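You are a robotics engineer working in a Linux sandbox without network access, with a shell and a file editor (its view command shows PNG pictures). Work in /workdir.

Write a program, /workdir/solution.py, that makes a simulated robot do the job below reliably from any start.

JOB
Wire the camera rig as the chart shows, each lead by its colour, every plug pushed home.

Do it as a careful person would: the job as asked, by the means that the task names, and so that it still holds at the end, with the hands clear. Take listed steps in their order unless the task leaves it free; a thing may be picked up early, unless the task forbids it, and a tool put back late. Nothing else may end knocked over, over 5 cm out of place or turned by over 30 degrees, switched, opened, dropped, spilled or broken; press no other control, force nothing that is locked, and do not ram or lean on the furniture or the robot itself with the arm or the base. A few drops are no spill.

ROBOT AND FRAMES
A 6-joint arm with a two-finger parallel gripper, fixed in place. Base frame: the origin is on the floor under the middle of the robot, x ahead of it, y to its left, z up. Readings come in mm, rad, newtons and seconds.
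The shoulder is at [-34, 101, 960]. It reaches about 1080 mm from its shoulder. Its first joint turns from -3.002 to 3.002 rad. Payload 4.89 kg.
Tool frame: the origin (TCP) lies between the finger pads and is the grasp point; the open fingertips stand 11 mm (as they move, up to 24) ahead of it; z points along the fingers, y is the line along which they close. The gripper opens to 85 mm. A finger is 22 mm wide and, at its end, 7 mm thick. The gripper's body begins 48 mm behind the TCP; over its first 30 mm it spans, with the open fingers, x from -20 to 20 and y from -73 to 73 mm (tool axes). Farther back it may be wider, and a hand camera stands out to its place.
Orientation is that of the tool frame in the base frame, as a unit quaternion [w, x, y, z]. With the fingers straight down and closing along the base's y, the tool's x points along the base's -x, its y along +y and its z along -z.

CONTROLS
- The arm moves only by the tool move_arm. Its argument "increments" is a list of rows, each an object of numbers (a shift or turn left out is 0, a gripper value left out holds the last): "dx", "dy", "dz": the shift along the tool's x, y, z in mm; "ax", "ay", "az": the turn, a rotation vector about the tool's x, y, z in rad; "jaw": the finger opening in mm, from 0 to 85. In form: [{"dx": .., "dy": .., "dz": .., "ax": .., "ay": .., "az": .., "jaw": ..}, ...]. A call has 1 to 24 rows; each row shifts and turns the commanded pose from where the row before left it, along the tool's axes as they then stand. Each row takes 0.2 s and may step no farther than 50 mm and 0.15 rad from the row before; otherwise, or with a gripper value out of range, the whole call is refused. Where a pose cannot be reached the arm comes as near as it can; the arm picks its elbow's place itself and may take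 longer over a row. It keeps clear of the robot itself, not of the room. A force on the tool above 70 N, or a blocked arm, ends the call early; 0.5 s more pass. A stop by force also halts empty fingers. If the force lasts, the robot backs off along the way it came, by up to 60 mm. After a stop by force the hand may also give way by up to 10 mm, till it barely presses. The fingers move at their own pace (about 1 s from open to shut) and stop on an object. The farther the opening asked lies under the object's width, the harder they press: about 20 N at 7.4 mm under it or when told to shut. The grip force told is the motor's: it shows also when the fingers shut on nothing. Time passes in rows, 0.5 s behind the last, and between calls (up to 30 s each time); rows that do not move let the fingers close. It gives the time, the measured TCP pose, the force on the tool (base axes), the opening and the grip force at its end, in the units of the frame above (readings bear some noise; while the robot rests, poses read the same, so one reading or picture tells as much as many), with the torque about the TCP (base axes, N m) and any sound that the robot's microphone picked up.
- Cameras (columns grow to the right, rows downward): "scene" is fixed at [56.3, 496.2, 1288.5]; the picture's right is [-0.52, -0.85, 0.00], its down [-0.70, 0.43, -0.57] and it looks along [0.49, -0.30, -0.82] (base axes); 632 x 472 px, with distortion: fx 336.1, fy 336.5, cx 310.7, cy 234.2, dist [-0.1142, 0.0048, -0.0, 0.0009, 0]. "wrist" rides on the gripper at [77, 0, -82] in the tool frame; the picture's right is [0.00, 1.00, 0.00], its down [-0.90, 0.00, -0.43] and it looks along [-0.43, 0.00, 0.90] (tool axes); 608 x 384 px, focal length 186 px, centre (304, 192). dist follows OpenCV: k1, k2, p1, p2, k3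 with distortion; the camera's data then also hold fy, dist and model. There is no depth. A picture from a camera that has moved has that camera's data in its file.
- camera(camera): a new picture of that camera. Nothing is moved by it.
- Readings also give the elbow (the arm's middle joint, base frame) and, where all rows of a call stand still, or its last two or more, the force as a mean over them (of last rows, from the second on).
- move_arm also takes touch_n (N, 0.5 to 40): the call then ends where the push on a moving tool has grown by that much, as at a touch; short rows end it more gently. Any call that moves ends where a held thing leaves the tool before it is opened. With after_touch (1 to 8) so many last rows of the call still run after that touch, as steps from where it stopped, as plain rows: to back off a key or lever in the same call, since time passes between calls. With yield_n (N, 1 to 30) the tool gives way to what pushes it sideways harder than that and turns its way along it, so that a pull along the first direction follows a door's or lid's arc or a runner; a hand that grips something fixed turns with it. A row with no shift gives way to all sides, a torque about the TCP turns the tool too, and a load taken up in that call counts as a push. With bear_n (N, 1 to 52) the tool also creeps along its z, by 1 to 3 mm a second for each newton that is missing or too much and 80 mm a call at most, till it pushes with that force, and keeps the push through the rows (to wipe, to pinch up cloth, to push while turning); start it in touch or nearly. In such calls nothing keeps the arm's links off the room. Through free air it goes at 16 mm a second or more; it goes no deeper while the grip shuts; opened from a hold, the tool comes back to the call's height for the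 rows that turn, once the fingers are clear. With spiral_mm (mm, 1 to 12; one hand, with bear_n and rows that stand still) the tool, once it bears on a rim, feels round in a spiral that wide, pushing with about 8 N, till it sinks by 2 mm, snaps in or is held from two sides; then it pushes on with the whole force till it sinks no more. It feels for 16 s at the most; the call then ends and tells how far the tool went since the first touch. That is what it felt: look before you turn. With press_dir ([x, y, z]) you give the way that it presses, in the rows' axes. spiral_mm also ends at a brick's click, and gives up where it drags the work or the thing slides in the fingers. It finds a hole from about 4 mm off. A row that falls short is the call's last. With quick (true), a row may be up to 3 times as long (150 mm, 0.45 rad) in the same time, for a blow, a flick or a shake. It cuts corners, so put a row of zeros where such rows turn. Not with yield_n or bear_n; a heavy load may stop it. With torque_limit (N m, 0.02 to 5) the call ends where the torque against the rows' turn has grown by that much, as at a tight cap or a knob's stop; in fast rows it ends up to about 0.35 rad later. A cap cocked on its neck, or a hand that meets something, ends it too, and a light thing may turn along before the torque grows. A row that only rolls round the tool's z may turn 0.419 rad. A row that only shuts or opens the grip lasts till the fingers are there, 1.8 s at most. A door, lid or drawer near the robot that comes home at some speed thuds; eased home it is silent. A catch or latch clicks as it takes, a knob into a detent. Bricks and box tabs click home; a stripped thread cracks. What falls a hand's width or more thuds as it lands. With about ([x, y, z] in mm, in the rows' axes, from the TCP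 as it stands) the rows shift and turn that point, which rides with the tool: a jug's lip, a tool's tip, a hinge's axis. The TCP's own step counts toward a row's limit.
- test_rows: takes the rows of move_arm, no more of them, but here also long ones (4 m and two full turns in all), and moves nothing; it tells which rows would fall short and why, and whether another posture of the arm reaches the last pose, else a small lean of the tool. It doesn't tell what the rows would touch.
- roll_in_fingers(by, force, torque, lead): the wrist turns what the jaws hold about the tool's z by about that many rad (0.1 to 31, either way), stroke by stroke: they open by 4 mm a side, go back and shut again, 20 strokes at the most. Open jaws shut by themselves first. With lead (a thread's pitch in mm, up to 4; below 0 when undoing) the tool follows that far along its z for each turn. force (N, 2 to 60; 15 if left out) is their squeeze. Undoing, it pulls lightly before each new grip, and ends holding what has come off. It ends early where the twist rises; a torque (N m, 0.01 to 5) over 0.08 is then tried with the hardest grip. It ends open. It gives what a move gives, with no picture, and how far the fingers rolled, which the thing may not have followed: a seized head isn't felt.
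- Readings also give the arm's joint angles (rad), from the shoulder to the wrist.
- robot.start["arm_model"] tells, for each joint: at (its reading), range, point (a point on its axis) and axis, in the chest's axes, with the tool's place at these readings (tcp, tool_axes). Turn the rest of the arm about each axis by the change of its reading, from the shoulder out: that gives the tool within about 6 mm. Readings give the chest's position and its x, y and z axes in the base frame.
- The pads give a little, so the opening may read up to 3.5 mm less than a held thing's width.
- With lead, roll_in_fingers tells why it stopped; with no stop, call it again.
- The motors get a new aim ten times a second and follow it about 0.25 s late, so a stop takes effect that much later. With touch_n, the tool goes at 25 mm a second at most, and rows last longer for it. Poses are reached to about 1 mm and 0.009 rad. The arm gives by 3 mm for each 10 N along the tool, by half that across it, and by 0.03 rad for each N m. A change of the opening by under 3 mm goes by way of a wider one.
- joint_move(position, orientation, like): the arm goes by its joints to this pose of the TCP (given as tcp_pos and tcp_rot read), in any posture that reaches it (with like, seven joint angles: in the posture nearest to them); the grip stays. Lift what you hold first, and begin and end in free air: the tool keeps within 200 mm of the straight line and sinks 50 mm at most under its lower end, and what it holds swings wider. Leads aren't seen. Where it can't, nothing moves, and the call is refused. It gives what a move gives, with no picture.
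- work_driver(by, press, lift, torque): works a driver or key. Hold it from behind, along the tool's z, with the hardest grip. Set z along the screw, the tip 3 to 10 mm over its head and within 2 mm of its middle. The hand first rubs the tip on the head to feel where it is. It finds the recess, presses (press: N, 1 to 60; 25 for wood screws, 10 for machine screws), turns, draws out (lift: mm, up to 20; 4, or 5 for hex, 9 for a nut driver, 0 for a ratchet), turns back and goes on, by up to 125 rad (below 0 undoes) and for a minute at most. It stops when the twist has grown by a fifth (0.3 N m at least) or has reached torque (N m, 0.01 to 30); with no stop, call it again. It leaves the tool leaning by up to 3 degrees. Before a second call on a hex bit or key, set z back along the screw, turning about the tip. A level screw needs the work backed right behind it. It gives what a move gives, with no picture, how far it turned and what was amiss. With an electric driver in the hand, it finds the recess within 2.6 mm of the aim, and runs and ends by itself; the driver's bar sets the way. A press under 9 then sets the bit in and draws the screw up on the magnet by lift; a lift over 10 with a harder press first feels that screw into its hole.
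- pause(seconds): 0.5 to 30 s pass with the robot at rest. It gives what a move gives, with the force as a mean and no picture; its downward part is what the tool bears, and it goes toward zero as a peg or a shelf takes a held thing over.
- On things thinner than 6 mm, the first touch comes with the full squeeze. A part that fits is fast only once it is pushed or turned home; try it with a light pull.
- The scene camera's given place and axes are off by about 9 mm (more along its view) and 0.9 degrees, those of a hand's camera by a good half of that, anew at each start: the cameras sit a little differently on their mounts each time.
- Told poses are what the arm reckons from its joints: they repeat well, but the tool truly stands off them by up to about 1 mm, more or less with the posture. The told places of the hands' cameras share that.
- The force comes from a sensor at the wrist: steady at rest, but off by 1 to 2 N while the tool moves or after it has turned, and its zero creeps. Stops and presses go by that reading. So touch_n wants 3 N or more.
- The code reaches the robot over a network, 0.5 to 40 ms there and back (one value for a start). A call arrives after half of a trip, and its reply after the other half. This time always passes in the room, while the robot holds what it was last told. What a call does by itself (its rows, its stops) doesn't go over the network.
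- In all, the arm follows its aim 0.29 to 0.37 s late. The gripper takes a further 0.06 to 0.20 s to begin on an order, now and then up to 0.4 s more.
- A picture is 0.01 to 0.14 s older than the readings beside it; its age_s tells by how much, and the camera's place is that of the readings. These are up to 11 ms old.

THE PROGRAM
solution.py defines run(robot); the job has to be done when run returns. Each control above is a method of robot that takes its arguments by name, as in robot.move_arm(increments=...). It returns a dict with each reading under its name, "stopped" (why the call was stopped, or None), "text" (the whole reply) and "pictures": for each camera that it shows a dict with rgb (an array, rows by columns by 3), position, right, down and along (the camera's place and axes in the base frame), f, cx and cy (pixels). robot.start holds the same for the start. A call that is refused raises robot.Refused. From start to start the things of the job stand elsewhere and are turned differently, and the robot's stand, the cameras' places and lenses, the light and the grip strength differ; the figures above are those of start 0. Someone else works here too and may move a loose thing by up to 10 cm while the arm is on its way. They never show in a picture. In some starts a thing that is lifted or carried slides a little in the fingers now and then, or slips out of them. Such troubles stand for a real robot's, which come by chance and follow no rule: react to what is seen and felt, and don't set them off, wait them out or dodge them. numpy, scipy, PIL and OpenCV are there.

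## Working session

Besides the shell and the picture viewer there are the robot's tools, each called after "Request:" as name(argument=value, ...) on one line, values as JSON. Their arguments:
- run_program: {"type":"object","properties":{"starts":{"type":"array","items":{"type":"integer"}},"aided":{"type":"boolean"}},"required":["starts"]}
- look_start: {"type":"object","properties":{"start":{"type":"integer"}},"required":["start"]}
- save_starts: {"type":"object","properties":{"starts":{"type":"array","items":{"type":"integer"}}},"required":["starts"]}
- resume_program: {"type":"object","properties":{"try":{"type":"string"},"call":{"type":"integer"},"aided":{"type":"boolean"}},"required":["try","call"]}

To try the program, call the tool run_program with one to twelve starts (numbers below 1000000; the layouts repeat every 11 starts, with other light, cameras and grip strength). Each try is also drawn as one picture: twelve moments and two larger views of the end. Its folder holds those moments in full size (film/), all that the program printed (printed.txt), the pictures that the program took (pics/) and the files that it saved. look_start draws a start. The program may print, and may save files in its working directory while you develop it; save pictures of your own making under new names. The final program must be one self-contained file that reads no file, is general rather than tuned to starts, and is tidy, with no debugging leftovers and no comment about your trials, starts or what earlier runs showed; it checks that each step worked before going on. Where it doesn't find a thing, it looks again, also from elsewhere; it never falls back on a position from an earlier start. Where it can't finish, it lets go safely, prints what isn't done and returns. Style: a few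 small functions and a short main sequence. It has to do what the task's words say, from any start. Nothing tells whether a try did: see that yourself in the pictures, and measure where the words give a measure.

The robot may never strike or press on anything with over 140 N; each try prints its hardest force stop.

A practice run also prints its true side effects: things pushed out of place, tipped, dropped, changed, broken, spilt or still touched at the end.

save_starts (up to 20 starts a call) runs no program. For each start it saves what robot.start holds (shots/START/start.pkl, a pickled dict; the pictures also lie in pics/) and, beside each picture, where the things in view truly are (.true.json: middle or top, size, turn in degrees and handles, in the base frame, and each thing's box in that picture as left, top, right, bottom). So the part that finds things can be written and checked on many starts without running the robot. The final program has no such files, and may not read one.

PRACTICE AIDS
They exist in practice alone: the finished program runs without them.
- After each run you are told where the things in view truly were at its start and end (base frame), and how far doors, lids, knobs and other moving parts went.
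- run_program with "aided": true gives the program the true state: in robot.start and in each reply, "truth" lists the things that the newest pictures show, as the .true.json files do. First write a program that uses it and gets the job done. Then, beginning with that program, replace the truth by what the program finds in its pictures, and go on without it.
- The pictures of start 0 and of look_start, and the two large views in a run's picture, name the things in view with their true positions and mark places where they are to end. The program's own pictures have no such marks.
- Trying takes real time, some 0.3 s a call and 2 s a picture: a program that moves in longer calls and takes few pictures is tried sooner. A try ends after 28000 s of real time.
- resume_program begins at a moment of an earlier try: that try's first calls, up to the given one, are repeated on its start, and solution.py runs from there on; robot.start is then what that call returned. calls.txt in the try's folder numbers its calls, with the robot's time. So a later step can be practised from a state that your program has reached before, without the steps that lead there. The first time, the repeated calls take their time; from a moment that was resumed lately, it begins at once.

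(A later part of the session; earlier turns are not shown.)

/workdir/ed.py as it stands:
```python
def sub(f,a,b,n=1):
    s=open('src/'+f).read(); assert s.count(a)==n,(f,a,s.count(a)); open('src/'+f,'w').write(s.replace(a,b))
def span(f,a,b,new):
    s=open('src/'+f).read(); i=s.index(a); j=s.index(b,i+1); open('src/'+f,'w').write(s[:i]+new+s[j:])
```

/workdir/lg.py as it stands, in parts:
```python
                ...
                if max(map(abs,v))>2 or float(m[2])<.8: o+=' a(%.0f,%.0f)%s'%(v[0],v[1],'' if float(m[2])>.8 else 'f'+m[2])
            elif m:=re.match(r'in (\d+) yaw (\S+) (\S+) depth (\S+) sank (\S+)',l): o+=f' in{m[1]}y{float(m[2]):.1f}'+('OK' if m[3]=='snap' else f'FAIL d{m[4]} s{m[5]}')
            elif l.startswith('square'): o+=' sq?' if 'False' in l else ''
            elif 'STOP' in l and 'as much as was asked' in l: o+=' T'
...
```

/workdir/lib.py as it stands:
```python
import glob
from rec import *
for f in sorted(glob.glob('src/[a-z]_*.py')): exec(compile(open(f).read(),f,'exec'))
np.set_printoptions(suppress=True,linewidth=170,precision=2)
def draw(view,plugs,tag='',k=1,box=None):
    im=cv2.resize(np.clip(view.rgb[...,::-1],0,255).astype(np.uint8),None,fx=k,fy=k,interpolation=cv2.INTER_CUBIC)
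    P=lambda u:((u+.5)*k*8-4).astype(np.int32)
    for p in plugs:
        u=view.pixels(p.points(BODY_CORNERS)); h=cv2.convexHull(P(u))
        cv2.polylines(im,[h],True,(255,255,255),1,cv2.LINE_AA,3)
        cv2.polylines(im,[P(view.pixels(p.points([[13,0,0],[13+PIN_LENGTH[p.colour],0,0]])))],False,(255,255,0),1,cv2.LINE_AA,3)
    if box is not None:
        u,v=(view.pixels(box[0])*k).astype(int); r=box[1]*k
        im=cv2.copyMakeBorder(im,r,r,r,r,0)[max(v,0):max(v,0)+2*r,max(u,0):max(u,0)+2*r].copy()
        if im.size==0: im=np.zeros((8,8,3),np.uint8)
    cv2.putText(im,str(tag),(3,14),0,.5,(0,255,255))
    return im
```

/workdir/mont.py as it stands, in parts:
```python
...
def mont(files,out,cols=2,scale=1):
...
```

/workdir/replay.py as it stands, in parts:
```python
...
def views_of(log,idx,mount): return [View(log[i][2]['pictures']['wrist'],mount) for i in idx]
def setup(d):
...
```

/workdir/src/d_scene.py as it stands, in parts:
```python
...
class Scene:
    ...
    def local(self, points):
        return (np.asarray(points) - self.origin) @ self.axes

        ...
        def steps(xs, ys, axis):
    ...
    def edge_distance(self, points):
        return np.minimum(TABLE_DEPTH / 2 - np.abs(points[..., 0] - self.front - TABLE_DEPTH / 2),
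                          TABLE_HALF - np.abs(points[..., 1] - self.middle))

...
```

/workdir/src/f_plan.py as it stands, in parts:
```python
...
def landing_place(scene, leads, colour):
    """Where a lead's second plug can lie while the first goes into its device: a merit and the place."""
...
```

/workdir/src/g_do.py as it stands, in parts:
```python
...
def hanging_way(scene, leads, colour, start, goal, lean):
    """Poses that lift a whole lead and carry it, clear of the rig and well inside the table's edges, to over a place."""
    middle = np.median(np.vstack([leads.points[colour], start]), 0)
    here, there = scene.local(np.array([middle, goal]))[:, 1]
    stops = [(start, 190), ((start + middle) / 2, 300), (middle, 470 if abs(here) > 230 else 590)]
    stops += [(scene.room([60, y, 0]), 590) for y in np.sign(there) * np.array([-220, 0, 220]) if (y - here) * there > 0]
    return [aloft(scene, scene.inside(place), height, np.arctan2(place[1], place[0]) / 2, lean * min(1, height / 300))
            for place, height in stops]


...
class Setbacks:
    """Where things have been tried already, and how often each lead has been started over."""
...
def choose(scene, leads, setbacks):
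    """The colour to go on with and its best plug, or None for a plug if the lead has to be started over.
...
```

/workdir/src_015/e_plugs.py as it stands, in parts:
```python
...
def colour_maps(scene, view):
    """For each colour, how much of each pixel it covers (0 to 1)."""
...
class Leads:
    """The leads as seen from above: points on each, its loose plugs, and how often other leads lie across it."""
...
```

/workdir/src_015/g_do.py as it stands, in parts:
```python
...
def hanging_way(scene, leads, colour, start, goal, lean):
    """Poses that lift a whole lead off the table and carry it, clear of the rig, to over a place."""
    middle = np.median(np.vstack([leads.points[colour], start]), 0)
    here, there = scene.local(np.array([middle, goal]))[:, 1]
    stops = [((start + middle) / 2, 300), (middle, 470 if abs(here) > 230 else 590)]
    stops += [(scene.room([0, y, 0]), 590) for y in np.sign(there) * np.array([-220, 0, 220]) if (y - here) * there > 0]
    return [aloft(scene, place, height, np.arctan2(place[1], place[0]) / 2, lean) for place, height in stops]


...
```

```bash
cd /workdir && python - <<'E'
from ed import *
sub('g_do.py','stops = [(start, 190), ((start + middle) / 2, 300),','stops = [((start + middle) / 2, 240),')
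sub('g_do.py','''np.arctan2(place[1], place[0]) / 2, lean * min(1, height / 300))
            for place, height in stops]''','''np.arctan2(place[1], place[0]) / 2, lean) for place, height in stops]''')
E
sh mk.sh; cat > t20.py <<'E'
from replay import *
for d in sys.argv[1:]:
    try: log,P,steps,mount,scene=setup(d)
    except Exception as e: print(d,e); continue
    v=views_of(log,[i for i in P if i<steps[0]][-5:],mount); leads=Leads(scene,v)
    print(d,'hub',scene.origin.round(),'front',scene.front.round(),leads.covered)
    c,p=choose(scene,leads,Setbacks()); m,spot=landing_place(scene,leads,c)
    print('  ',c,p,'land',round(m),scene.local(spot).round(),scene.edge_distance(spot))
    print('  ',[(w[:3]-[scene.front,0,scene.table]).round().tolist() for w in hanging_way(scene,leads,c,p.place,spot,-.55)])
E
python t20.py 015_start22 012_start1 015_start24 015_start25 012_start4 015_start27 015_start28 012_start7 014_start19 015_start31
```

```text
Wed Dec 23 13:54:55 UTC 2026
015_start22 hub [540. 262. 783.] front 459.0 {'red': 0, 'orange': 0, 'yellow': 0, 'green': 1, 'blue': 1, 'purple': 0}
   r14 r13 o-39 o-41 y-6 y-6 g-28 g-15 b-28 b-28 p23 p28
   purple purple [ 511.1  572.2  746.3 -174.7    0.     0. ] m0.169 land 27 [ 36. 317. -37.] 148.0
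   [[132.0, 569.0, 240.0], [132.0, 586.0, 470.0]]
012_start1 hub [571.  93. 784.] front 458.0 {'red': 0, 'orange': 0, 'yellow': 0, 'green': 0, 'blue': 0, 'purple': 0}
   r20 r20 o-17 o-17 y4 y4 g-4 g-8 b-30 b-19 p14 p-11
   red red [ 580.7 -160.1  747.1 -159.1    0.     0. ] m0.381 land 35 [ 157. -332.  -37.] 218.0
   [[128.0, -136.0, 240.0], [128.0, -119.0, 590.0], [152.0, -112.0, 590.0]]
015_start24 hub [616.  71. 785.] front 509.0 {'red': 0, 'orange': 0, 'yellow': 0, 'green': 0, 'blue': 0, 'purple': 4}
   r21 r26 o-41 o-25 y-8 y-28 g0 g-0 b-22 b-29 p-42 p-42
   red red [ 736.2 -211.3  747.6 -173.8    0.     0. ] m0.124 land 42 [  16. -309.  -37.] 100.0
   [[201.0, -190.0, 240.0], [227.0, -175.0, 470.0]]
015_start25 hub [698.  78. 783.] front 555.0 {'red': 0, 'orange': 0, 'yellow': 0, 'green': 2, 'blue': 1, 'purple': 0}
   r34 r27 o-35 o-23 y-17 y3 g-28 g-28 g-74 g-69 b-29 b-29 p28 p20
   red red [ 605.9 -125.5  745.8 -154.6    0.     0. ] m0.513 land 42 [ 113. -327.  -37.] 230.0
   [[128.0, -127.0, 240.0], [128.0, -134.0, 590.0], [151.0, -137.0, 590.0]]
012_start4 hub [600. 205. 784.] front 506.0 {'red': 0, 'orange': 1, 'yellow': 0, 'green': 0, 'blue': 4, 'purple': 1}
   r7 r9 o-34 o-45 y-5 y-5 g-15 b-100 b-99 p6 p6
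   red red [723.7 -66.  746.9 179.1   0.    0. ] m0.054 land 17 [ 84. 283. -37.] 196.0
   [[198.0, -65.0, 240.0], [229.0, -66.0, 470.0], [128.0, -18.0, 590.0], [129.0, 193.0, 590.0], [130.0, 406.0, 590.0]]
015_start27 hub [557. 150. 784.] front 458.0 {'red': 0, 'orange': 0, 'yellow': 0, 'green': 1, 'blue': 0, 'purple': 1}
   r27 r26 o-30 o-30 y-5 y-5 g-24 g-20 b-20 b-18 p14 p3
   red red [ 591.  -115.7  747.3 -155.9    0.     0. ] m0.231 land 43 [  15. -291.  -37.] 136.0
   [[128.0, -93.0, 240.0], [128.0, -75.0, 470.0]]
015_start28 hub [526. 120. 784.] front 410.0 {'red': 0, 'orange': 1, 'yellow': 0, 'green': 0, 'blue': 1, 'purple': 0}
   r21 r21 o-32 o-32 y-7 y-18 g-2 g-3 b-44 b-52 p18 p7
   red red [ 472.2 -131.4  746.8  149.7    0.     0. ] m0.363 land 31 [ -23. -294.  -37.] 112.0
   [[128.0, -126.0, 240.0], [128.0, -128.0, 470.0]]
012_start7 hub [616. 196. 784.] front 508.0 {'red': 0, 'orange': 1, 'yellow': 0, 'green': 1, 'blue': 2, 'purple': 0}
   r23 r4 o-55 o-43 y4 y4 g-25 g-23 b-52 b-52 p-10 p-10
   red red [662.3 -52.5 746.8 179.9   0.    0. ] m0.160 land 34 [ 166. -324.  -37.] 218.0
   [[128.0, -48.0, 240.0], [128.0, -46.0, 470.0]]
014_start19 hub [672.  49. 783.] front 555.0 {'red': 0, 'orange': 0, 'yellow': 2, 'green': 3, 'blue': 0, 'purple': 2}
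   r9 r14 o-23 o-23 y-55 y-35 g-88 g-93 b-29 b-29 p-21 p-21
   red red [ 669.5 -204.3  746.  -169.7    0.     0. ] m0.806 land 15 [ -28. -289.  -37.] 76.0
   [[128.0, -182.0, 240.0], [128.0, -168.0, 590.0]]
015_start31 hub [612.  73. 784.] front 507.0 {'red': 0, 'orange': 0, 'yellow': 0, 'green': 0, 'blue': 0, 'purple': 0}
   r9 r13 o-27 o-16 y2 y2 g-14 g1 b-16 b-16 p22 p22
   purple purple [ 641.3  533.   747.1 -148.4    0.     0. ] m0.614 land 32 [183. 323. -37.] 234.0
   [[131.0, 462.0, 240.0], [131.0, 462.0, 470.0]]
```

Request:
run_program(starts=[23,26,29,30,32,35,36], aided=true)

```text
start 23: the program ran to its end; ended at 988 s after 534 calls; force stops 0; side effects: none; picture: runs/019_start23/film.png
truly, at the start (base frame, mm): blue lead middle [631.0, -186.0, 743.0]; blue plug middle [518.0, -216.0, 747.0], turned -133.0 degrees; blue plug middle [507.0, -177.0, 747.0], turned 126.0 degrees; green lead middle [798.0, 385.0, 743.0]; green plug middle [683.0, 344.0, 747.0], turned 80.0 degrees; green plug middle [676.0, 384.0, 747.0], turned 21.0 degrees; yellow lead middle [735.0, -357.0, 743.0]; yellow plug middle [618.0, -315.0, 747.0], turned -49.0 degrees; yellow plug middle [638.0, -280.0, 747.0], turned -60.0 degrees; purple lead middle [628.0, 578.0, 743.0]; purple plug middle [527.0, 506.0, 747.0], turned 6.0 degrees; purple plug middle [509.0, 542.0, 747.0], turned -4.0 degrees; orange lead middle [706.0, 424.0, 743.0]; orange plug middle [580.0, 411.0, 747.0], turned -156.0 degrees; orange plug middle [592.0, 449.0, 747.0], turned -15.0 degrees; red lead middle [687.0, -105.0, 743.0]
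truly, at the end (base frame, mm): blue lead middle [616.0, 187.0, 825.0]; blue plug middle [680.0, 253.0, 818.0], turned -82.0 degrees; blue plug middle [553.0, 218.0, 798.0], turned 98.0 degrees; green lead middle [637.0, 63.0, 823.0]; green plug middle [713.0, 20.0, 818.0], turned 96.0 degrees; green plug middle [560.0, 168.0, 798.0], turned -84.0 degrees; yellow lead middle [669.0, 117.0, 852.0]; yellow plug middle [686.0, 206.0, 816.0], turned -15.0 degrees; yellow plug middle [568.0, 119.0, 796.0], turned -14.0 degrees; purple lead middle [671.0, 47.0, 845.0]; purple plug middle [696.0, 136.0, 816.0], turned -38.0 degrees; purple plug middle [575.0, 69.0, 796.0], turned -124.0 degrees; orange lead middle [663.0, -49.0, 824.0]; orange plug middle [720.0, -28.0, 816.0], turned 31.0 degrees; orange plug middle [582.0, 20.0, 796.0], turned 144.0 degrees; red lead middle [660.0, -2.0, 813.0]
All six leads are connected.

start 26: the program ran to its end; ended at 4085 s after 2246 calls; force stops 0; side effects: none; picture: runs/019_start26/film.png
truly, at the start (base frame, mm): blue lead middle [744.0, -147.0, 743.0]; blue plug middle [624.0, -133.0, 747.0], turned 167.0 degrees; blue plug middle [635.0, -95.0, 747.0], turned 119.0 degrees; green lead middle [862.0, 460.0, 743.0]; green plug middle [742.0, 423.0, 747.0], turned 175.0 degrees; green plug middle [750.0, 442.0, 747.0], turned -6.0 degrees; yellow lead middle [693.0, -163.0, 746.0]; yellow plug middle [590.0, -227.0, 747.0], turned 28.0 degrees; yellow plug middle [571.0, -192.0, 747.0], turned -6.0 degrees; purple lead middle [695.0, 589.0, 743.0]; purple plug middle [571.0, 567.0, 747.0], turned -111.0 degrees; purple plug middle [575.0, 606.0, 747.0], turned -99.0 degrees; orange lead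 middle [763.0, 520.0, 743.0]; orange plug middle [638.0, 517.0, 747.0], turned -96.0 degrees; orange plug middle [645.0, 556.0, 747.0], turned 21.0 degrees; red lead middle [842.0, -89.0, 743.0]
truly, at the end (base frame, mm): blue lead middle [717.0, 349.0, 807.0]; blue plug middle [740.0, 336.0, 818.0], turned -92.0 degrees; blue plug middle [609.0, 328.0, 798.0], turned -92.0 degrees; green lead middle [663.0, 181.0, 832.0]; green plug middle [724.0, 101.0, 818.0], turned 86.0 degrees; green plug middle [605.0, 279.0, 798.0], turned 86.0 degrees; yellow lead middle [679.0, 304.0, 816.0]; yellow plug middle [602.0, 229.0, 796.0], turned -177.0 degrees; yellow plug middle [737.0, 289.0, 816.0], turned -4.0 degrees; purple lead middle [683.0, 251.0, 825.0]; purple plug middle [599.0, 179.0, 796.0], turned -157.0 degrees; purple plug middle [732.0, 219.0, 816.0], turned -25.0 degrees; orange lead middle [644.0, 52.0, 806.0]; orange plug middle [721.0, 53.0, 816.0], turned -135.0 degrees; orange plug middle [596.0, 129.0, 796.0], turned -101.0 degrees; red lead middle [668.0, 147.0, 814.0]
Not done:

start 29: the program ran to its end; ended at 2358 s after 1332 calls; force stops 0; side effects: none; picture: runs/019_start29/film.png
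truly, at the start (base frame, mm): blue lead middle [742.0, -61.0, 744.0]; blue plug middle [643.0, -130.0, 747.0], turned 41.0 degrees; blue plug middle [625.0, -94.0, 747.0], turned -85.0 degrees; green lead middle [833.0, 499.0, 744.0]; green plug middle [712.0, 489.0, 747.0], turned -9.0 degrees; green plug middle [715.0, 529.0, 747.0], turned -93.0 degrees; yellow lead middle [756.0, -211.0, 743.0]; yellow plug middle [633.0, -223.0, 747.0], turned -24.0 degrees; yellow plug middle [635.0, -183.0, 747.0], turned -35.0 degrees; purple lead middle [677.0, 684.0, 743.0]; purple plug middle [570.0, 622.0, 747.0], turned 1.0 degrees; purple plug middle [555.0, 659.0, 747.0], turned -10.0 degrees; orange lead middle [734.0, 487.0, 743.0]; orange plug middle [611.0, 468.0, 747.0], turned -175.0 degrees; orange plug middle [611.0, 508.0, 747.0], turned -98.0 degrees; red lead middle [783.0, -35.0, 745.0]
truly, at the end (base frame, mm): blue lead middle [670.0, 7.0, 763.0]; blue plug middle [630.0, -107.0, 747.0], turned -18.0 degrees; blue plug middle [613.0, -91.0, 747.0], turned -36.0 degrees; green lead middle [703.0, 205.0, 838.0]; green plug middle [744.0, 100.0, 818.0], turned 91.0 degrees; yellow plug middle [748.0, 288.0, 816.0], turned 112.0 degrees; orange lead middle [716.0, 138.0, 858.0]; orange plug middle [744.0, 52.0, 815.0], turned 24.0 degrees; red plug middle [746.0, 169.0, 818.0], turned -114.0 degrees; camera rig middle [685.0, 195.0, 772.0], turned -91.0 degrees
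Not done: blue

start 30: the program ran to its end; ended at 1305 s after 716 calls; force stops 0; side effects: none; picture: runs/019_start30/film.png
truly, at the start (base frame, mm): blue lead middle [834.0, -294.0, 744.0]; blue plug middle [712.0, -288.0, 747.0], turned -11.0 degrees; blue plug middle [722.0, -251.0, 747.0], turned -87.0 degrees; green lead middle [863.0, 371.0, 744.0]; green plug middle [775.0, 284.0, 747.0], turned 153.0 degrees; green plug middle [755.0, 319.0, 747.0], turned 140.0 degrees; yellow lead middle [751.0, -337.0, 743.0]; yellow plug middle [644.0, -396.0, 747.0], turned 40.0 degrees; yellow plug middle [628.0, -360.0, 747.0], turned -147.0 degrees; purple lead middle [838.0, 429.0, 743.0]; purple plug middle [721.0, 469.0, 747.0], turned -82.0 degrees; purple plug middle [739.0, 505.0, 747.0], turned -135.0 degrees; orange lead middle [739.0, 341.0, 744.0]; orange plug middle [618.0, 328.0, 747.0], turned 27.0 degrees; orange plug middle [620.0, 369.0, 747.0], turned 58.0 degrees; red lead middle [786.0, -170.0, 743.0]
truly, at the end (base frame, mm): blue lead middle [773.0, 187.0, 808.0]; blue plug middle [810.0, 185.0, 818.0], turned -91.0 degrees; blue plug middle [679.0, 174.0, 798.0], turned 89.0 degrees; green lead middle [727.0, 2.0, 808.0]; green plug middle [677.0, 123.0, 798.0], turned 85.0 degrees; green plug middle [799.0, -51.0, 818.0], turned -94.0 degrees; yellow lead middle [727.0, 161.0, 818.0]; yellow plug middle [675.0, 74.0, 796.0], turned 89.0 degrees; yellow plug middle [808.0, 138.0, 816.0], turned 112.0 degrees; purple lead middle [776.0, 93.0, 831.0]; purple plug middle [805.0, 68.0, 816.0], turned -45.0 degrees; purple plug middle [673.0, 25.0, 796.0], turned 0.0 degrees; orange lead middle [722.0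, -116.0, 811.0]; orange plug middle [670.0, -25.0, 796.0], turned 79.0 degrees; orange plug middle [797.0, -98.0, 816.0], turned -113.0 degrees; red lead middle [697.0, 19.0, 820.0]
All six leads are connected.

start 32: the program ran to its end; ended at 1253 s after 692 calls; force stops 0; side effects: none; picture: runs/019_start32/film.png
truly, at the start (base frame, mm): blue lead middle [878.0, -330.0, 743.0]; blue plug middle [768.0, -280.0, 747.0], turned -26.0 degrees; blue plug middle [790.0, -247.0, 747.0], turned -87.0 degrees; green lead middle [907.0, 294.0, 743.0]; green plug middle [784.0, 282.0, 747.0], turned 163.0 degrees; green plug middle [792.0, 321.0, 747.0], turned 108.0 degrees; yellow lead middle [826.0, -443.0, 743.0]; yellow plug middle [707.0, -406.0, 747.0], turned -47.0 degrees; yellow plug middle [725.0, -371.0, 747.0], turned -57.0 degrees; purple lead middle [830.0, 442.0, 743.0]; purple plug middle [706.0, 445.0, 747.0], turned -30.0 degrees; purple plug middle [713.0, 484.0, 747.0], turned -41.0 degrees; orange lead middle [805.0, 343.0, 743.0]; orange plug middle [680.0, 331.0, 747.0], turned -132.0 degrees; orange plug middle [697.0, 367.0, 747.0], turned 1.0 degrees; red lead middle [769.0, -190.0, 743.0]
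truly, at the end (base frame, mm): blue lead middle [834.0, 212.0, 802.0]; blue plug middle [854.0, 201.0, 818.0], turned -91.0 degrees; blue plug middle [723.0, 192.0, 798.0], turned -93.0 degrees; green lead middle [786.0, 21.0, 855.0]; green plug middle [840.0, -35.0, 818.0], turned 86.0 degrees; green plug middle [721.0, 141.0, 798.0], turned 87.0 degrees; yellow lead middle [810.0, 171.0, 820.0]; yellow plug middle [852.0, 153.0, 816.0], turned -1.0 degrees; yellow plug middle [718.0, 92.0, 796.0], turned -90.0 degrees; purple lead middle [781.0, 130.0, 823.0]; purple plug middle [847.0, 83.0, 816.0], turned 107.0 degrees; purple plug middle [715.0, 42.0, 796.0], turned 22.0 degrees; orange lead middle [815.0, -83.0, 836.0]; orange plug middle [712.0, -8.0, 796.0], turned 176.0 degrees; orange plug middle [837.0, -83.0, 816.0], turned 18.0 degrees; red lead middle [827.0, -41.0, 828.0]
All six leads are connected.

start 35: the program ran to its end; ended at 1032 s after 577 calls; force stops 0; side effects: none; picture: runs/019_start35/film.png
truly, at the start (base frame, mm): blue lead middle [834.0, -260.0, 743.0]; blue plug middle [715.0, -285.0, 747.0], turned 10.0 degrees; blue plug middle [713.0, -245.0, 747.0], turned -50.0 degrees; green lead middle [742.0, 309.0, 743.0]; green plug middle [623.0, 286.0, 747.0], turned 101.0 degrees; green plug middle [622.0, 326.0, 747.0], turned 174.0 degrees; yellow lead middle [695.0, -427.0, 743.0]; yellow plug middle [575.0, -395.0, 747.0], turned -44.0 degrees; yellow plug middle [592.0, -359.0, 747.0], turned -55.0 degrees; purple lead middle [698.0, 427.0, 743.0]; purple plug middle [580.0, 466.0, 747.0], turned -46.0 degrees; purple plug middle [599.0, 501.0, 747.0], turned 170.0 degrees; orange lead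 middle [777.0, 452.0, 745.0]; orange plug middle [692.0, 362.0, 747.0], turned 34.0 degrees; orange plug middle [667.0, 395.0, 747.0], turned 38.0 degrees; red lead middle [851.0, -183.0, 743.0]
truly, at the end (base frame, mm): blue lead middle [719.0, 219.0, 819.0]; blue plug middle [625.0, 195.0, 798.0], turned 86.0 degrees; blue plug middle [756.0, 202.0, 818.0], turned -94.0 degrees; green lead middle [668.0, 28.0, 808.0]; green plug middle [621.0, 145.0, 798.0], turned 83.0 degrees; green plug middle [738.0, -34.0, 818.0], turned -96.0 degrees; yellow lead middle [700.0, 169.0, 827.0]; yellow plug middle [617.0, 95.0, 796.0], turned 178.0 degrees; yellow plug middle [752.0, 154.0, 816.0], turned -26.0 degrees; purple lead middle [701.0, 110.0, 828.0]; purple plug middle [613.0, 46.0, 796.0], turned 178.0 degrees; purple plug middle [747.0, 84.0, 816.0], turned -48.0 degrees; orange lead middle [700.0, 4.0, 843.0]; orange plug middle [734.0, -81.0, 816.0], turned 21.0 degrees; orange plug middle [610.0, -4.0, 796.0], turned 175.0 degrees; red lead middle [684.0, -42.0, 816.0]
All six leads are connected.

start 36: the program ran to its end; ended at 1377 s after 697 calls; force stops 0; side effects: none; picture: runs/019_start36/film.png
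truly, at the start (base frame, mm): blue lead middle [737.0, -197.0, 743.0]; blue plug middle [631.0, -257.0, 747.0], turned 70.0 degrees; blue plug middle [618.0, -220.0, 747.0], turned -71.0 degrees; green lead middle [700.0, 292.0, 743.0]; green plug middle [605.0, 217.0, 747.0], turned -93.0 degrees; green plug middle [602.0, 257.0, 747.0], turned -154.0 degrees; yellow lead middle [764.0, -341.0, 743.0]; yellow plug middle [644.0, -374.0, 747.0], turned -14.0 degrees; yellow plug middle [640.0, -334.0, 747.0], turned -25.0 degrees; purple lead middle [875.0, 438.0, 743.0]; purple plug middle [762.0, 488.0, 747.0], turned -53.0 degrees; purple plug middle [784.0, 522.0, 747.0], turned -64.0 degrees; orange lead middle [795.0, 311.0, 743.0]; orange plug middle [675.0, 339.0, 747.0], turned -22.0 degrees; orange plug middle [691.0, 376.0, 747.0], turned -19.0 degrees; red lead middle [730.0, -128.0, 743.0]
truly, at the end (base frame, mm): blue lead middle [786.0, 242.0, 811.0]; blue plug middle [698.0, 203.0, 799.0], turned 91.0 degrees; blue plug middle [828.0, 219.0, 818.0], turned -88.0 degrees; green lead middle [741.0, 23.0, 833.0]; green plug middle [827.0, -17.0, 818.0], turned 90.0 degrees; green plug middle [699.0, 150.0, 799.0], turned 92.0 degrees; yellow lead middle [772.0, 187.0, 826.0]; yellow plug middle [698.0, 102.0, 798.0], turned -178.0 degrees; yellow plug middle [829.0, 171.0, 816.0], turned 0.0 degrees; purple lead middle [790.0, 21.0, 834.0]; purple plug middle [829.0, 101.0, 816.0], turned -29.0 degrees; purple plug middle [699.0, 52.0, 799.0], turned -90.0 degrees; orange lead middle [786.0, -77.0, 810.0]; orange plug middle [698.0, 2.0, 796.0], turned 1.0 degrees; orange plug middle [829.0, -65.0, 816.0], turned 22.0 degrees; red lead middle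 [739.0, 37.0, 813.0]
All six leads are connected.
```

```bash
cd /workdir; sed -i "s/elif l.startswith('square'): o+=' sq?' if 'False' in l else ''/elif l.startswith('square'): o+=' sq?' if 'False' in l else ''\n            elif l.startswith('top'): o=re.sub(' T\$','',o)+' t'+l[4:]/; s/+('OK' if m\[3\]=='snap'/+(f'OK{m[4]}' if m[3]=='snap'/" lg.py; for s in 23 30 32 35 36; do python lg.py 019_start$s | cut -c1-420; done
```

```text
== 019_start23
36 n0 re(580,-159,748,-159,1,0) c0.00/0.05 L0.92 t0.6 in9y-2.0OK10.5
76 n1 re(775,-202,747,-61,2,4) L0.8 t-0.4 in5y-0.8OK10.7
114 n2 gr(682,344,748,-170,0,5) >604,338,-170,L0.8 T t1.7 in10y1.6OK10.3
162 n3 gr(754,-146,747,-89,5,12) >688,-238,-175,L0.92 T t0.9 in1y0.0OK10.2
207 n4 or(581,410,747,163,-0,2) L0.92 t1.5 in11y0.4OK14.7
247 n5 or(788,-224,746,-65,2,4) >796,-298,-65,L0.8 t0.2 in4y-0.8OK15.5
292 n6 pu(528,506,748,-153,-0,3) L0.8 t-0.3 in8y-0.8OK15.1
331 n7 pu(627,375,748,134,1,-2) >628,386,135,L0.8 t1.5 in3y-0.8OK15.0
374 n8 ye(621,-316,748,151,-0,-3) L0.92 t2.2 in7y-0.4OK14.9
414 n9 ye(599,408,747,139,0,-1) L0.92 t2.2 in2y-0.4OK15.4
450 n10 bl(519,-216,747,-164,0,2) L1.05 sq? t1.2 in6y-1.6OK9.6
491 n11 bl(624,466,747,78,1,-8) >604,458,78,L0.8 t2.5 in0y-1.6OK10.2
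535 n12 |All six leads are connected.
== 019_start30
38 n0 re(670,-205,746,-169,1,-0) L0.92 t0.4 in9y-2.0OK10.3
78 n1 re(673,-235,746,-143,1,-1) L0.92 sq? t0.4 in5y0.0OK10.1
114 n2 or(621,368,746,178,0,0) L0.92 t0.6 in11y-2.0OK14.7
153 n3 or(779,-389,748,-96,11,5) >826,-395,-96,L0.8 T t0.7 in4y0.0FAIL d9.0 s7.7 in4y0.0OK12.3
200 n4 gr(754,319,746,-144,0,-2) >742,337,-92,L0.92 a(4,-1) sq? t1.6 in10y-1.6OK9.7
246 n5 gr(729,-337,748,-117,11,6) c0.00/0.07 >634,-287,-117,L0.8 a(5,-1) t1.0 in1y0.0OK10.2
289 n6 pu(741,486,746,103,0,-7) c0.08/0.06 c0.08/0.06 >778,481,103,L0.92 |no grip [ 0.1 -0.5 3.5 0. 0. ] 18.4
312 n6 pu(713,472,746,103,0,-4) L0.92 t1.3 in8y-0.8OK14.8
351 n7 pu(758,310,751,118,24,-3) >718,337,118,L0.92 T T
378 n7 pu(725,324,746,133,1,-3) L0.92 T T |no grip [-0.3 0.7 10. 0. 0. ] 18.4 >730,325,133,L0.92 T
415 n7 pu(730,324,747,133,1,-2) L0.92 T T |no grip [-0.1 0. 9.5 -0. 0. ] 18.9 >706,325,133,L0.92 T T
452 n7 pu(713,316,747,139,1,0) L0.92 T T |no grip [-0.4 0.2 4.9 -0. 0. ] 18.4 >682,313,139,L0.92 T T
491 n7 pu(682,312,747,142,2,0) L0.92 T T sq? t-0.5 in3y0.0OK15.0
533 n8 bl(711,-288,747,170,2,-1) >670,-299,170,L0.8 T a(2,-0) t1.3 in6y-1.6OK10.2
581 n9 bl(805,415,748,117,1,-8) L0.8 |[591] STOP stopped in row 8: the held thing left the tool; the command |mishap stopped in row 8: the held thing left the tool; the commande
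605 n9 bl(809,409,748,117,2,-9) L0.8 t1.8 in0y-1.6OK10.4
642 n10 ye(629,-359,747,-160,0,-0) L1.05 t1.1 in7y2.0OK15.5
681 n11 ye(772,416,747,87,1,-5) L0.8 sq? t1.6 in2y0.0OK15.0
717 n12 |All six leads are connected.
== 019_start32
38 n0 pu(708,445,747,170,1,-2) >685,434,153,L0.8 T t1.0 in8y2.0OK14.6
83 n1 pu(773,389,748,109,10,-7) >793,374,109,L0.92 T a(4,0) t-0.1 in3y0.4FAIL d11.9 s11.2 in3y0.4OK12.0
130 n2 ye(710,-406,747,154,0,-4) >685,-274,154,L0.8 T sq? t0.8 in7y0.0OK14.6
178 n3 ye(804,396,749,117,2,-8) L0.92 t1.3 in2y0.0OK15.1
215 n4 bl(768,-279,746,146,1,-3) >733,-274,112,L0.8 T a(2,-1) t0.8 in6y-1.6OK10.6 SHORT
264 n5 bl(812,402,747,118,10,-7) >817,422,118,L0.92 T SHORT SHORT SHORT t4.0 in0y0.0OK13.8
310 n6 re(648,-201,747,176,1,-2) L1.05 t1.7 in9y0.4OK9.9
349 n7 re(802,-206,747,-125,0,1) >769,-226,-125,L0.92 T
376 n7 re(768,-226,746,-126,1,0) L0.92 T T |no grip [ 0.3 -0. 15.2 -0. 0. ] 18.8 >769,-226,-126,L0.92 T
413 n7 re(769,-226,747,-126,1,-1) L0.92 T T |no grip [ 0.5 -0.8 14.7 0. 0. ] 18.5 >769,-226,-126,L0.92 T T
450 n7 |start over red |[453] HEARD pop t4.1 in9y0.4OK10.3
482 n7 re(868,-217,747,-94,1,7) >853,-250,-95,L0.8 T a(2,-0) t1.8 in5y0.0OK10.0
525 n8 gr(784,283,747,168,1,7) >757,398,134,L0.92 t1.0 in10y1.6OK10.0
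573 n9 gr(791,-242,749,-101,12,11) >781,-250,-101,L0.8 T sq? t2.9 in1y-1.6OK9.8
617 n10 or(699,367,746,155,1,-4) L0.8 t1.3 in11y0.4OK14.7
657 n11 or(803,-315,747,-104,1,5) L0.8 t2.5 in4y0.0OK14.6
693 n12 |All six leads are connected.
== 019_start35
38 n0 re(732,-214,746,-174,0,6) >642,-205,-174,L0.92 T t-0.3 in9y-2.0OK10.2
83 n1 re(621,-223,746,-115,0,4) L0.92 t-0.3 in5y0.0OK10.4
119 n2 gr(620,324,746,-178,-0,-0) L1.05 sq? t1.2 in10y-1.6OK10.4
158 n3 gr(608,-256,746,-129,2,9) L0.8 t0.3 in1y0.0OK10.2
194 n4 or(693,362,747,-145,1,5) >654,323,-145,L0.8 T t0.2 in11y0.4OK15.0
241 n5 or(702,-331,750,-111,9,-16) >738,-361,-111,L0.8 t1.1 in4y0.0OK15.1
284 n6 pu(600,499,746,153,-0,0) L1.05 t1.0 in8y-0.8OK14.6
323 n7 pu(728,344,751,102,23,-4) >702,371,102,L0.92 T a(-12,1) T a(-3,0) T a(-2,-0) |no grip [-1.6 16.3 0.3 0. 0. ] 24.9
364 n7 pu(707,352,746,119,-0,-2) L0.92 T T |no grip [-0.2 0.6 14. -0. 0. ] 18.4 >702,347,119,L0.8 T a(2,2) t1.6 in3y0.0OK14.9
417 n8 ye(592,-361,747,156,-0,0) L0.92 sq? t1.5 in7y-0.4OK14.4
457 n9 ye(734,376,746,104,0,-4) L0.8 t2.0 in2y0.0OK14.9
493 n10 bl(712,-247,746,-177,0,2) L0.8 t0.7 in6y-1.6OK10.3
534 n11 bl(730,390,746,108,1,-2) >726,395,108,L0.8 T a(2,2) t2.6 in0y-1.6OK10.3
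578 n12 |All six leads are connected.
== 019_start36
36 n0 re(622,-164,747,-154,1,2) L0.8 t-0.4 in9y-2.0OK10.1
74 n1 re(811,-238,747,-64,1,10) L0.8 t1.2 in5y0.0OK10.2
110 n2 pu(763,486,746,146,2,-6) >751,469,129,L0.92 a(4,1) SHORT SHORT SHORT t0.3 in8y-0.4OK14.7
161 n3 pu(820,358,747,114,5,-3) c0.00/0.06 >799,397,113,L0.92 a(2,1) sq? t0.8 in3y0.0FAIL d12.2 s9.7 in3y0.0FAIL d9.8 s1.1 sq? t-1.9 in3y0.0FAIL d12.5 s12.1 in3y0.0FAIL d10.1 s1.7 sq? t-3.9 in3y0.0OK11.6
230 n4 ye(641,-334,747,-174,1,1) L1.05 t0.5 in7y0.0OK14.6
270 n5 ye(785,420,747,111,1,-3) L0.8 sq? t1.1 in2y0.0OK14.1
306 n6 bl(616,-220,747,-160,1,-0) L1.05 sq? t0.5 in6y-1.6OK9.8
347 n7 bl(778,417,747,109,2,-1) >775,421,109,L0.8 t0.9 in0y-1.6OK10.0
391 n8 gr(604,217,747,-176,1,-3) >643,433,167,L0.8 T a(3,0) sq? t0.3 in10y1.6OK10.1
439 n9 gr(809,-210,746,-86,3,7) >775,-215,-87,L0.8 sq? t1.1 in1y-1.6OK9.8
484 n10 or(690,374,751,-103,-4,-0) c0.15/0.30 c0.22/0.40 |shift False
499 n10 |start over orange |cable [730.8 426.6 742.6] [731. 426.5 743.2] 37.51630499979228 T |cable width 3.2 [ 0. -0.3 -3.1]
525 n10 or(670,-301,749,172,13,1) >667,-299,172,L0.8 T t-1.0 in11y0.4FAIL d8.7 s4.9 in11y0.4OK11.7
575 n11 or(782,-297,747,-113,1,3) L0.8 t0.7 in4y0.0FAIL d12.6 s4.9 in4y0.0FAIL d11.1 s2.0 |mishap the plug has left the fingers
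616 n11 |start over orange |[619] HEARD pop t-0.1 in11y0.4OK15.3
649 n11 or(711,-238,747,-108,1,2) L0.8 t0.9 in4y0.0FAIL d12.2 s11.7 in4y0.0FAIL d9.7 s0.6 t-1.3 in4y0.0OK14.7
698 n12 |All six leads are connected.
```

```bash
cd /workdir && python lg.py 019_start26 | cut -c1-300 | head -80
```

```text
== 019_start26
36 n0 re(722,-68,747,179,0,-2) >726,-48,162,L0.8 T t0.7 in9y2.0OK10.3
82 n1 re(714,474,747,87,2,-5) >702,468,70,L0.8 a(6,1) t1.6 in5y0.8OK10.3
126 n2 gr(745,428,753,-118,-2,1) c0.07/0.23 >702,432,-84,L0.8 T T |no grip [0.2 0.3 7.4 0. 0. ] 18.8
151 n2 pu(577,606,746,175,1,-2) >594,624,141,L1.05 a(4,1) t1.8 in8y-0.4OK14.6
197 n3 pu(703,492,747,100,1,-4) >690,468,83,L0.8 a(3,1) sq? t1.7 in3y0.4OK14.9
240 n4 ye(573,-191,746,-151,1,4) L1.05 sq? t1.1 in7y0.0OK14.7
280 n5 ye(725,548,750,97,18,-4) c0.02/0.08 >642,456,97,L0.8 T a(3,2) sq? t2.3 in2y0.0OK14.9
323 n6 bl(623,-134,746,164,1,-2) L1.05 sq? t2.6 in6y-1.6OK9.7
364 n7 bl(669,568,748,121,6,-6) c0.16/0.13 c0.21/0.15 |shift False
379 n7 |start over blue |[382] HEARD pop sq? t5.0 in6y-1.6OK9.7
413 n7 bl(695,562,748,115,5,-5) c0.02/0.02 L0.8 t2.1 in0y0.0OK10.5
449 n8 or(640,516,747,176,0,-2) >594,504,176,L0.8 t0.5 in11y-2.0OK15.1
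495 n9 or(635,-226,747,-102,2,2) L0.92 t1.2 in4y0.0OK14.6
531 n10 |start over green |cable [789. 458.4 742.8] [789.3 457.4 744.3] 34.764534846369756 T |cable width 2.6 [ 0.8 0.8 -3.8]
555 n10 gr(636,584,747,-176,1,-4) >618,588,150,L0.92 sq? t1.7 in10y1.6OK10.0
603 n11 gr(665,-128,748,-103,11,7) >666,-156,-103,L0.8 a(-6,-0)f0.13 |no grip [ 0.5 -0.1 -0.6 0. -0. ] 13.9
633 n11 gr(669,-147,748,-102,8,7) >666,-156,-102,L0.8 T a(-7,1)f0.20 |no grip [ 0.3 0. -0.3 0. -0. ] 13.9
663 n11 gr(668,-148,748,-101,8,7) >666,-156,-101,L0.8 T a(-6,-1)f0.13 |no grip [ 0.1 -0. -0.4 0. -0. ] 13.9
693 n11 |start over green |[696] HEARD pop sq? t3.8 in10y1.6OK10.6
727 n11 gr(746,-102,746,-88,1,-0) >750,-108,-105,L0.92 a(-2,-0)f0.20 |no grip [-1.1 -0.5 -0.2 0. 0. ] 13.9
757 n11 gr(751,-104,746,-99,3,6) L0.8 a(0,-0)f0.40 |no grip [ 0. -0.6 -0.3 0. -0. ] 13.9 >738,-144,-99,L0.8 T a(-28,-0)f0.00 |no grip [ 0.5 -0.6 -0.2 0. -0. ] 0.0
795 n11 |start over green |[798] HEARD pop sq? t5.1 in10y1.6OK10.6
829 n11 gr(641,-84,752,-118,19,21) >618,-96,-101,L0.8 a(-1,-2) T a(-4,1)f0.33 |no grip [-0.2 -0.1 0.4 0. 0. ] 13.9
859 n11 gr(622,-89,751,-118,16,15) >618,-96,-101,L0.8 a(-2,-1) T a(-12,0)f0.00 |no grip [-0.2 0.3 -0.2 -0. -0. ] 13.9
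889 n11 gr(623,-82,750,-121,16,15) >630,-96,-139,L0.8 a(-1,-1) T a(-10,-1)f0.60 |no grip [-0.7 0.1 0.2 0. -0. ] 13.9
919 n11 gr(638,-86,749,-127,14,12) >642,-84,-145,L0.92 T a(-18,-0)f0.67 |no grip [-0.6 0. -0.3 0. 0. ] 13.9
949 n11 gr(658,-68,753,-130,22,21) >690,-108,-130,L0.92 T a(-14,-1)f0.20 |no grip [-0. 0.4 -0.3 -0. 0. ] 13.9
981 n11 gr(699,-94,746,-113,2,6) >714,-108,-114,L0.92 a(0,-0)f0.67 |no grip [ 0.3 -0.9 0. 0. 0. ] 13.9
1004 n11 gr(699,-94,746,-112,2,8) >714,-108,-113,L0.92 a(-5,0)f0.20 |no grip [-0.1 0.4 0.5 0. 0. ] 13.9
1034 n11 gr(716,-100,746,-106,2,6) >726,-108,-106,L0.8 T a(-3,-0)f0.33 |no grip [-0.5 0.1 0.1 0. -0. ] 13.9
1064 n11 gr(726,-103,746,-101,2,6) >738,-120,-101,L0.8 T a(-11,-1)f0.00 |no grip [ 0. 0.1 -0.1 0. -0. ] 13.9
1094 n11 gr(739,-108,746,-96,2,6) >750,-120,-97,L0.8 a(-11,-1)f0.00 |no grip [ 0.1 0. -0.3 0. 0. ] 13.9
1124 n11 |start over green |[1127] HEARD pop sq? t6.6 in10y1.6OK8.9
1158 n11 gr(818,-80,746,-68,1,2) >798,-108,-102,L0.8 a(1,-1)f0.67 |no grip [-0.5 -0.3 0. 0. 0. ] 13.9
1182 n11 gr(816,-80,746,-68,2,2) >798,-108,-102,L0.8 T a(-6,-1)f0.13 |no grip [-0.4 0. 0.3 0. 0. ] 13.9
1213 n11 gr(798,-98,746,-79,3,8) >774,-108,-96,L0.8 a(-5,-1)f0.13 |no grip [ 0. -0.4 -0.4 0. -0. ] 13.9
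1244 n11 gr(774,-100,746,-86,2,6) >750,-108,-103,L0.8 T a(1,-0)f0.47 |no grip [ 0.1 -0. -0.8 0. -0. ] 13.9
1274 n11 |start over green |[1277] HEARD pop sq? t8.7 in10y1.6OK7.8
1308 n11 |start over green |[1311] HEARD pop sq? t11.1 T in10y1.6OK5.5
1342 n11 gr(662,-96,751,-111,18,18) >678,-144,-111,L0.8 a(-1,-1) T a(-18,-1)f0.00 |no grip [-0.7 -0.5 -0.6 0. -0. ] 13.9
1372 n11 gr(686,-119,746,-106,2,7) >690,-144,-107,L0.8 a(-23,-2)f0.73 |no grip [-0.3 -0.3 -0.8 0. 0. ] 13.9
1402 n11 gr(697,-119,746,-104,2,7) >702,-144,-104,L0.8 a(0,-1)f0.73 |no grip [-0.6 -0.5 0. 0. 0. ] 13.9
1425 n11 gr(696,-119,746,-104,2,8) >702,-144,-104,L0.8 T a(-21,-1)f0.33 |no grip [-0.4 -0. -0.8 -0. 0. ] 13.9
1455 n11 gr(708,-120,746,-102,2,6) >726,-132,-102,L0.8 T a(-22,-1)f0.47 |no grip [-0.3 -0.2 -0.7 0. -0. ] 13.9
1485 n11 gr(730,-105,746,-97,3,7) >750,-108,-98,L0.8 a(-0,-0)f0.40 |no grip [-0.2 -0.4 -0.1 0. -0. ] 13.9
1515 n11 |start over green |[1518] HEARD pop sq? t12.9 T in10y1.6OK3.0
1549 n11 gr(816,-90,747,-70,2,5) >786,-108,-104,L0.92 a(1,-1)f0.73 |no grip [-0.2 0.2 0. 0. 0. ] 13.9
1573 n11 gr(815,-90,747,-70,2,4) >786,-108,-104,L0.8 T a(-3,0)f0.27 |no grip [-0.3 -0.3 0.3 0. -0. ] 13.9
1604 n11 gr(786,-101,746,-82,3,8) >762,-108,-100,L0.8 T a(2,-1)f0.40 |no grip [-0.4 0.3 -0.3 0. -0. ] 13.9
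1635 n11 gr(762,-107,746,-91,3,7) >738,-108,-109,L0.92 T a(-2,-0)f0.33 |no grip [-0.1 -0.2 0.1 0. 0. ] 13.9
1665 n11 |start over green |[1668] HEARD pop sq? t13.6 T in10y1.6OK3.3
1699 n11 gr(671,-136,748,-98,9,6) >666,-156,-98,L0.8 T a(-4,-0)f0.33 |no grip [-0.7 -0.5 -0.1 0. 0. ] 13.9
1729 n11 gr(667,-149,747,-99,6,6) >666,-156,-99,L0.8 a(-1,0)f0.53 |no grip [-0. -0.2 -0.5 0. -0. ] 13.9
1759 n11 gr(668,-150,747,-100,6,7) >666,-156,-100,L0.8 a(-6,-1)f0.20 |no grip [0.4 0.1 0.6 0. 0. ] 13.9
1789 n11 |start over green |[1792] HEARD pop sq? t15.9 T in10y1.6FAIL d-4.3 s3.5 t11.5 T in10y0.0FAIL d-2.8 s1.5 sq? t10.7 T in10y1.6FAIL d-1.3 s1.9 T
1846 n10 gr(640,-49,747,-155,1,9) >678,-84,-137,L0.92 T a(4,1) sq? t4.0 in10y1.6OK13.4
1895 n11 gr(752,-50,747,-31,2,-1) >738,-72,-32,L0.8 T a(-6,-0)f0.53 |no grip [-0.1 0.2 -0.2 0. -0. ] 13.9
1927 n11 gr(729,-59,746,-45,3,-6) >726,-84,-45,L0.8 a(1,-0)f0.67 |no grip [0.5 0.3 0.1 0. 0. ] 13.9
1950 n11 gr(728,-58,746,-45,3,-5) >726,-84,-45,L0.8 T a(-12,0)f0.07 |no grip [-0.3 -0.2 0.8 0. 0. ] 13.9
1980 n11 gr(716,-64,746,-51,2,7) >714,-84,-51,L0.8 a(0,-0)f0.47 |no grip [0.9 0.1 0. 0. 0. ] 13.9
2004 n11 gr(715,-64,746,-52,3,-6) >714,-84,-52,L0.8 a(0,-1)f0.60 |no grip [-0.1 0.1 -0.1 0. 0. ] 13.9
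2028 n11 gr(714,-64,746,-52,2,-3) >714,-84,-52,L0.8 a(0,-1)f0.60 |no grip [ 0.2 -0.1 0.6 0. 0. ] 13.9
2052 n11 gr(714,-64,747,-52,2,1) >714,-84,-52,L0.8 a(0,-0)f0.53 |no grip [ 0.5 0.3 -0.5 0. 0. ] 13.9
2076 n11 |start over green |[2079] HEARD pop sq? t2.4 in10y1.6OK10.4
2110 n11 gr(826,-18,746,-4,-1,4) |shift None
2127 n11 gr(826,-18,746,-4,-1,6) |shift None
2144 n11 gr(826,-18,746,-4,-1,6) |shift None
2161 n11 gr(826,-18,746,-4,-0,5) |shift None
2178 n11 |start over green |[2181] HEARD pop sq? t3.0 in10y1.6OK10.5
2211 n11 gr(685,396,752,173,28,7)f0.67 >654,-36,173,L0.8 T T t-0.0 in1y0.0OK9.6 |Not done:
```

```bash
cd /workdir && python lg.py 019_start29 | cut -c1-300 | head -40
```

```text
== 019_start29
36 n0 re(661,-55,748,-179,1,2) c0.01/0.06 L0.8 t-0.4 in9y-2.0OK10.8
74 n1 re(781,-127,747,-70,0,3) L0.92 sq? t0.2 in5y0.0OK10.1
110 n2 gr(715,528,747,175,2,-8) c0.00/0.05 >680,563,141,L0.8 a(-3,2) t0.5 in10y1.6OK10.2
160 n3 gr(718,-86,748,-115,1,5) >692,-109,-115,L0.8 a(-2,-0) t1.2 in1y-1.6OK10.5
204 n4 or(614,507,748,180,0,2) >608,527,162,L0.8 a(2,0) t0.6 in11y0.4OK15.4
251 n5 or(685,-240,751,-122,18,4) c0.00/0.05 >704,-145,-122,L1.05 T a(5,-1) t0.5 in4y0.0OK14.6
294 n6 ye(638,-226,747,175,0,2) L1.05 t1.1 in7y2.0OK15.1
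333 n7 ye(677,524,748,111,1,-2) L0.8 t0.9 in2y0.0OK14.7
369 n8 bl(648,-48,750,-120,16,-24)f0.60 >692,-85,-137,L0.8 a(10,0)f0.47
388 n8 pu(557,659,747,-159,0,2) >584,563,167,L0.8 a(7,2) t-0.1 in8y2.4OK14.9
433 n9 pu(700,490,748,90,2,-5) >704,491,107,L0.8 a(9,2) a(2,2) sq? t1.1 in3y0.0OK14.7
480 n10 bl(611,-92,747,-125,1,0) c0.18/0.14 |shift False
495 n10 bl(629,-109,748,-107,1,6) c0.11/0.09 >656,-157,-108,L0.8 T T |no grip [-0. -0.3 9.2 0. 0. ] 18.9
520 n10 bl(673,9,758,79,-10,-16)f0.13
535 n10 |start over blue
546 n10 bl(645,-56,747,-121,16,-22)f0.60 >692,-85,-138,L0.8 a(9,0)f0.47
565 n10 bl(683,26,751,74,6,20)f0.33
580 n10 bl(703,80,763,75,-10,8)f0.07
595 n10 bl(696,58,762,74,-1,14)f0.27
610 n10 bl(644,-59,748,-122,14,-22)f0.47
626 n10 |start over blue
637 n10 bl(694,49,754,68,4,18)f0.27
652 n10 bl(612,-92,748,-126,1,-4) c0.27/0.25 |shift False
667 n10 bl(700,69,763,69,-22,14)f0.13
682 n10 bl(629,-109,748,-107,1,7) c0.17/0.17 |shift False
697 n10 bl(673,9,758,-123,-3,19)f0.20
712 n10 |start over blue
723 n10 |start over blue |cable [637.2 -87.4 743.4] [635.8 -86.8 748.4] 42.02462681610905 T |cable width 0.0 [0.4 0.1 6.9]
745 n10 bl(687,30,750,-104,22,-18)f0.27
760 n10 bl(694,49,755,67,2,16)f0.20
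775 n10 bl(643,-59,748,-122,13,-28)f0.40
791 n10 |start over blue
802 n10 bl(612,-93,748,-126,1,-4) c0.29/0.26 |shift False
817 n10 bl(629,-108,748,-107,1,8) c0.17/0.17 |shift False
832 n10 bl(703,79,761,73,-8,8)f0.20
847 n10 bl(677,11,748,70,6,17)f0.33
862 n10 |start over blue
873 n10 |start over blue
884 n10 bl(695,57,761,74,-8,-21)f0.20
```

```bash
cd /workdir && cat > t21.py <<'E'
from replay import *
d=sys.argv[1]; col=sys.argv[2]
log,P,steps,mount,scene=setup(d); ims=[]
print(scene.gain)
for i in map(int,sys.argv[3].split(',')):
    j=[p for p in P if p<=i][-1]; v=views_of(log,[j],mount)[0]
    im=(255*(v.rgb[120:290,234:374,::-1]/255.)**.6).astype(np.uint8); cv=colour_maps(scene,v)[col][120:290,234:374]
    for x in (im,np.repeat((cv*255).astype(np.uint8)[...,None],3,2)):
        x=cv2.resize(x,None,fx=2.2,fy=2.2,interpolation=cv2.INTER_NEAREST); cv2.putText(x,str(j),(3,14),0,.55,(0,255,255)); ims.append(x)
    print(j,[(v.rgb[r-2:r+3,302:307]*scene.gain).mean((0,1)).round().tolist() for r in (215,230,245,260)])
mont(ims,'v/a.png',6,1)
E
python t21.py 019_start26 green 612,620,650,765,1001,1181,585,575
```

```text
[1.07 1.08 1.12]
612 [[23.0, 39.0, 26.0], [11.0, 23.0, 12.0], [21.0, 33.0, 22.0], [99.0, 105.0, 102.0]]
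619 [[65.0, 64.0, 65.0], [7.0, 14.0, 7.0], [6.0, 13.0, 7.0], [27.0, 34.0, 27.0]]
649 [[69.0, 68.0, 69.0], [7.0, 14.0, 7.0], [6.0, 13.0, 6.0], [35.0, 42.0, 35.0]]
762 [[69.0, 68.0, 69.0], [36.0, 64.0, 41.0], [35.0, 63.0, 40.0], [50.0, 60.0, 53.0]]
1001 [[120.0, 118.0, 118.0], [112.0, 111.0, 111.0], [117.0, 113.0, 108.0], [119.0, 115.0, 110.0]]
1181 [[128.0, 127.0, 127.0], [122.0, 121.0, 121.0], [116.0, 114.0, 114.0], [116.0, 115.0, 115.0]]
581 [[44.0, 28.0, 12.0], [7.0, 12.0, 7.0], [6.0, 12.0, 5.0], [52.0, 49.0, 39.0]]
571 [[84.0, 113.0, 88.0], [65.0, 90.0, 69.0], [50.0, 72.0, 54.0], [28.0, 36.0, 30.0]]
```

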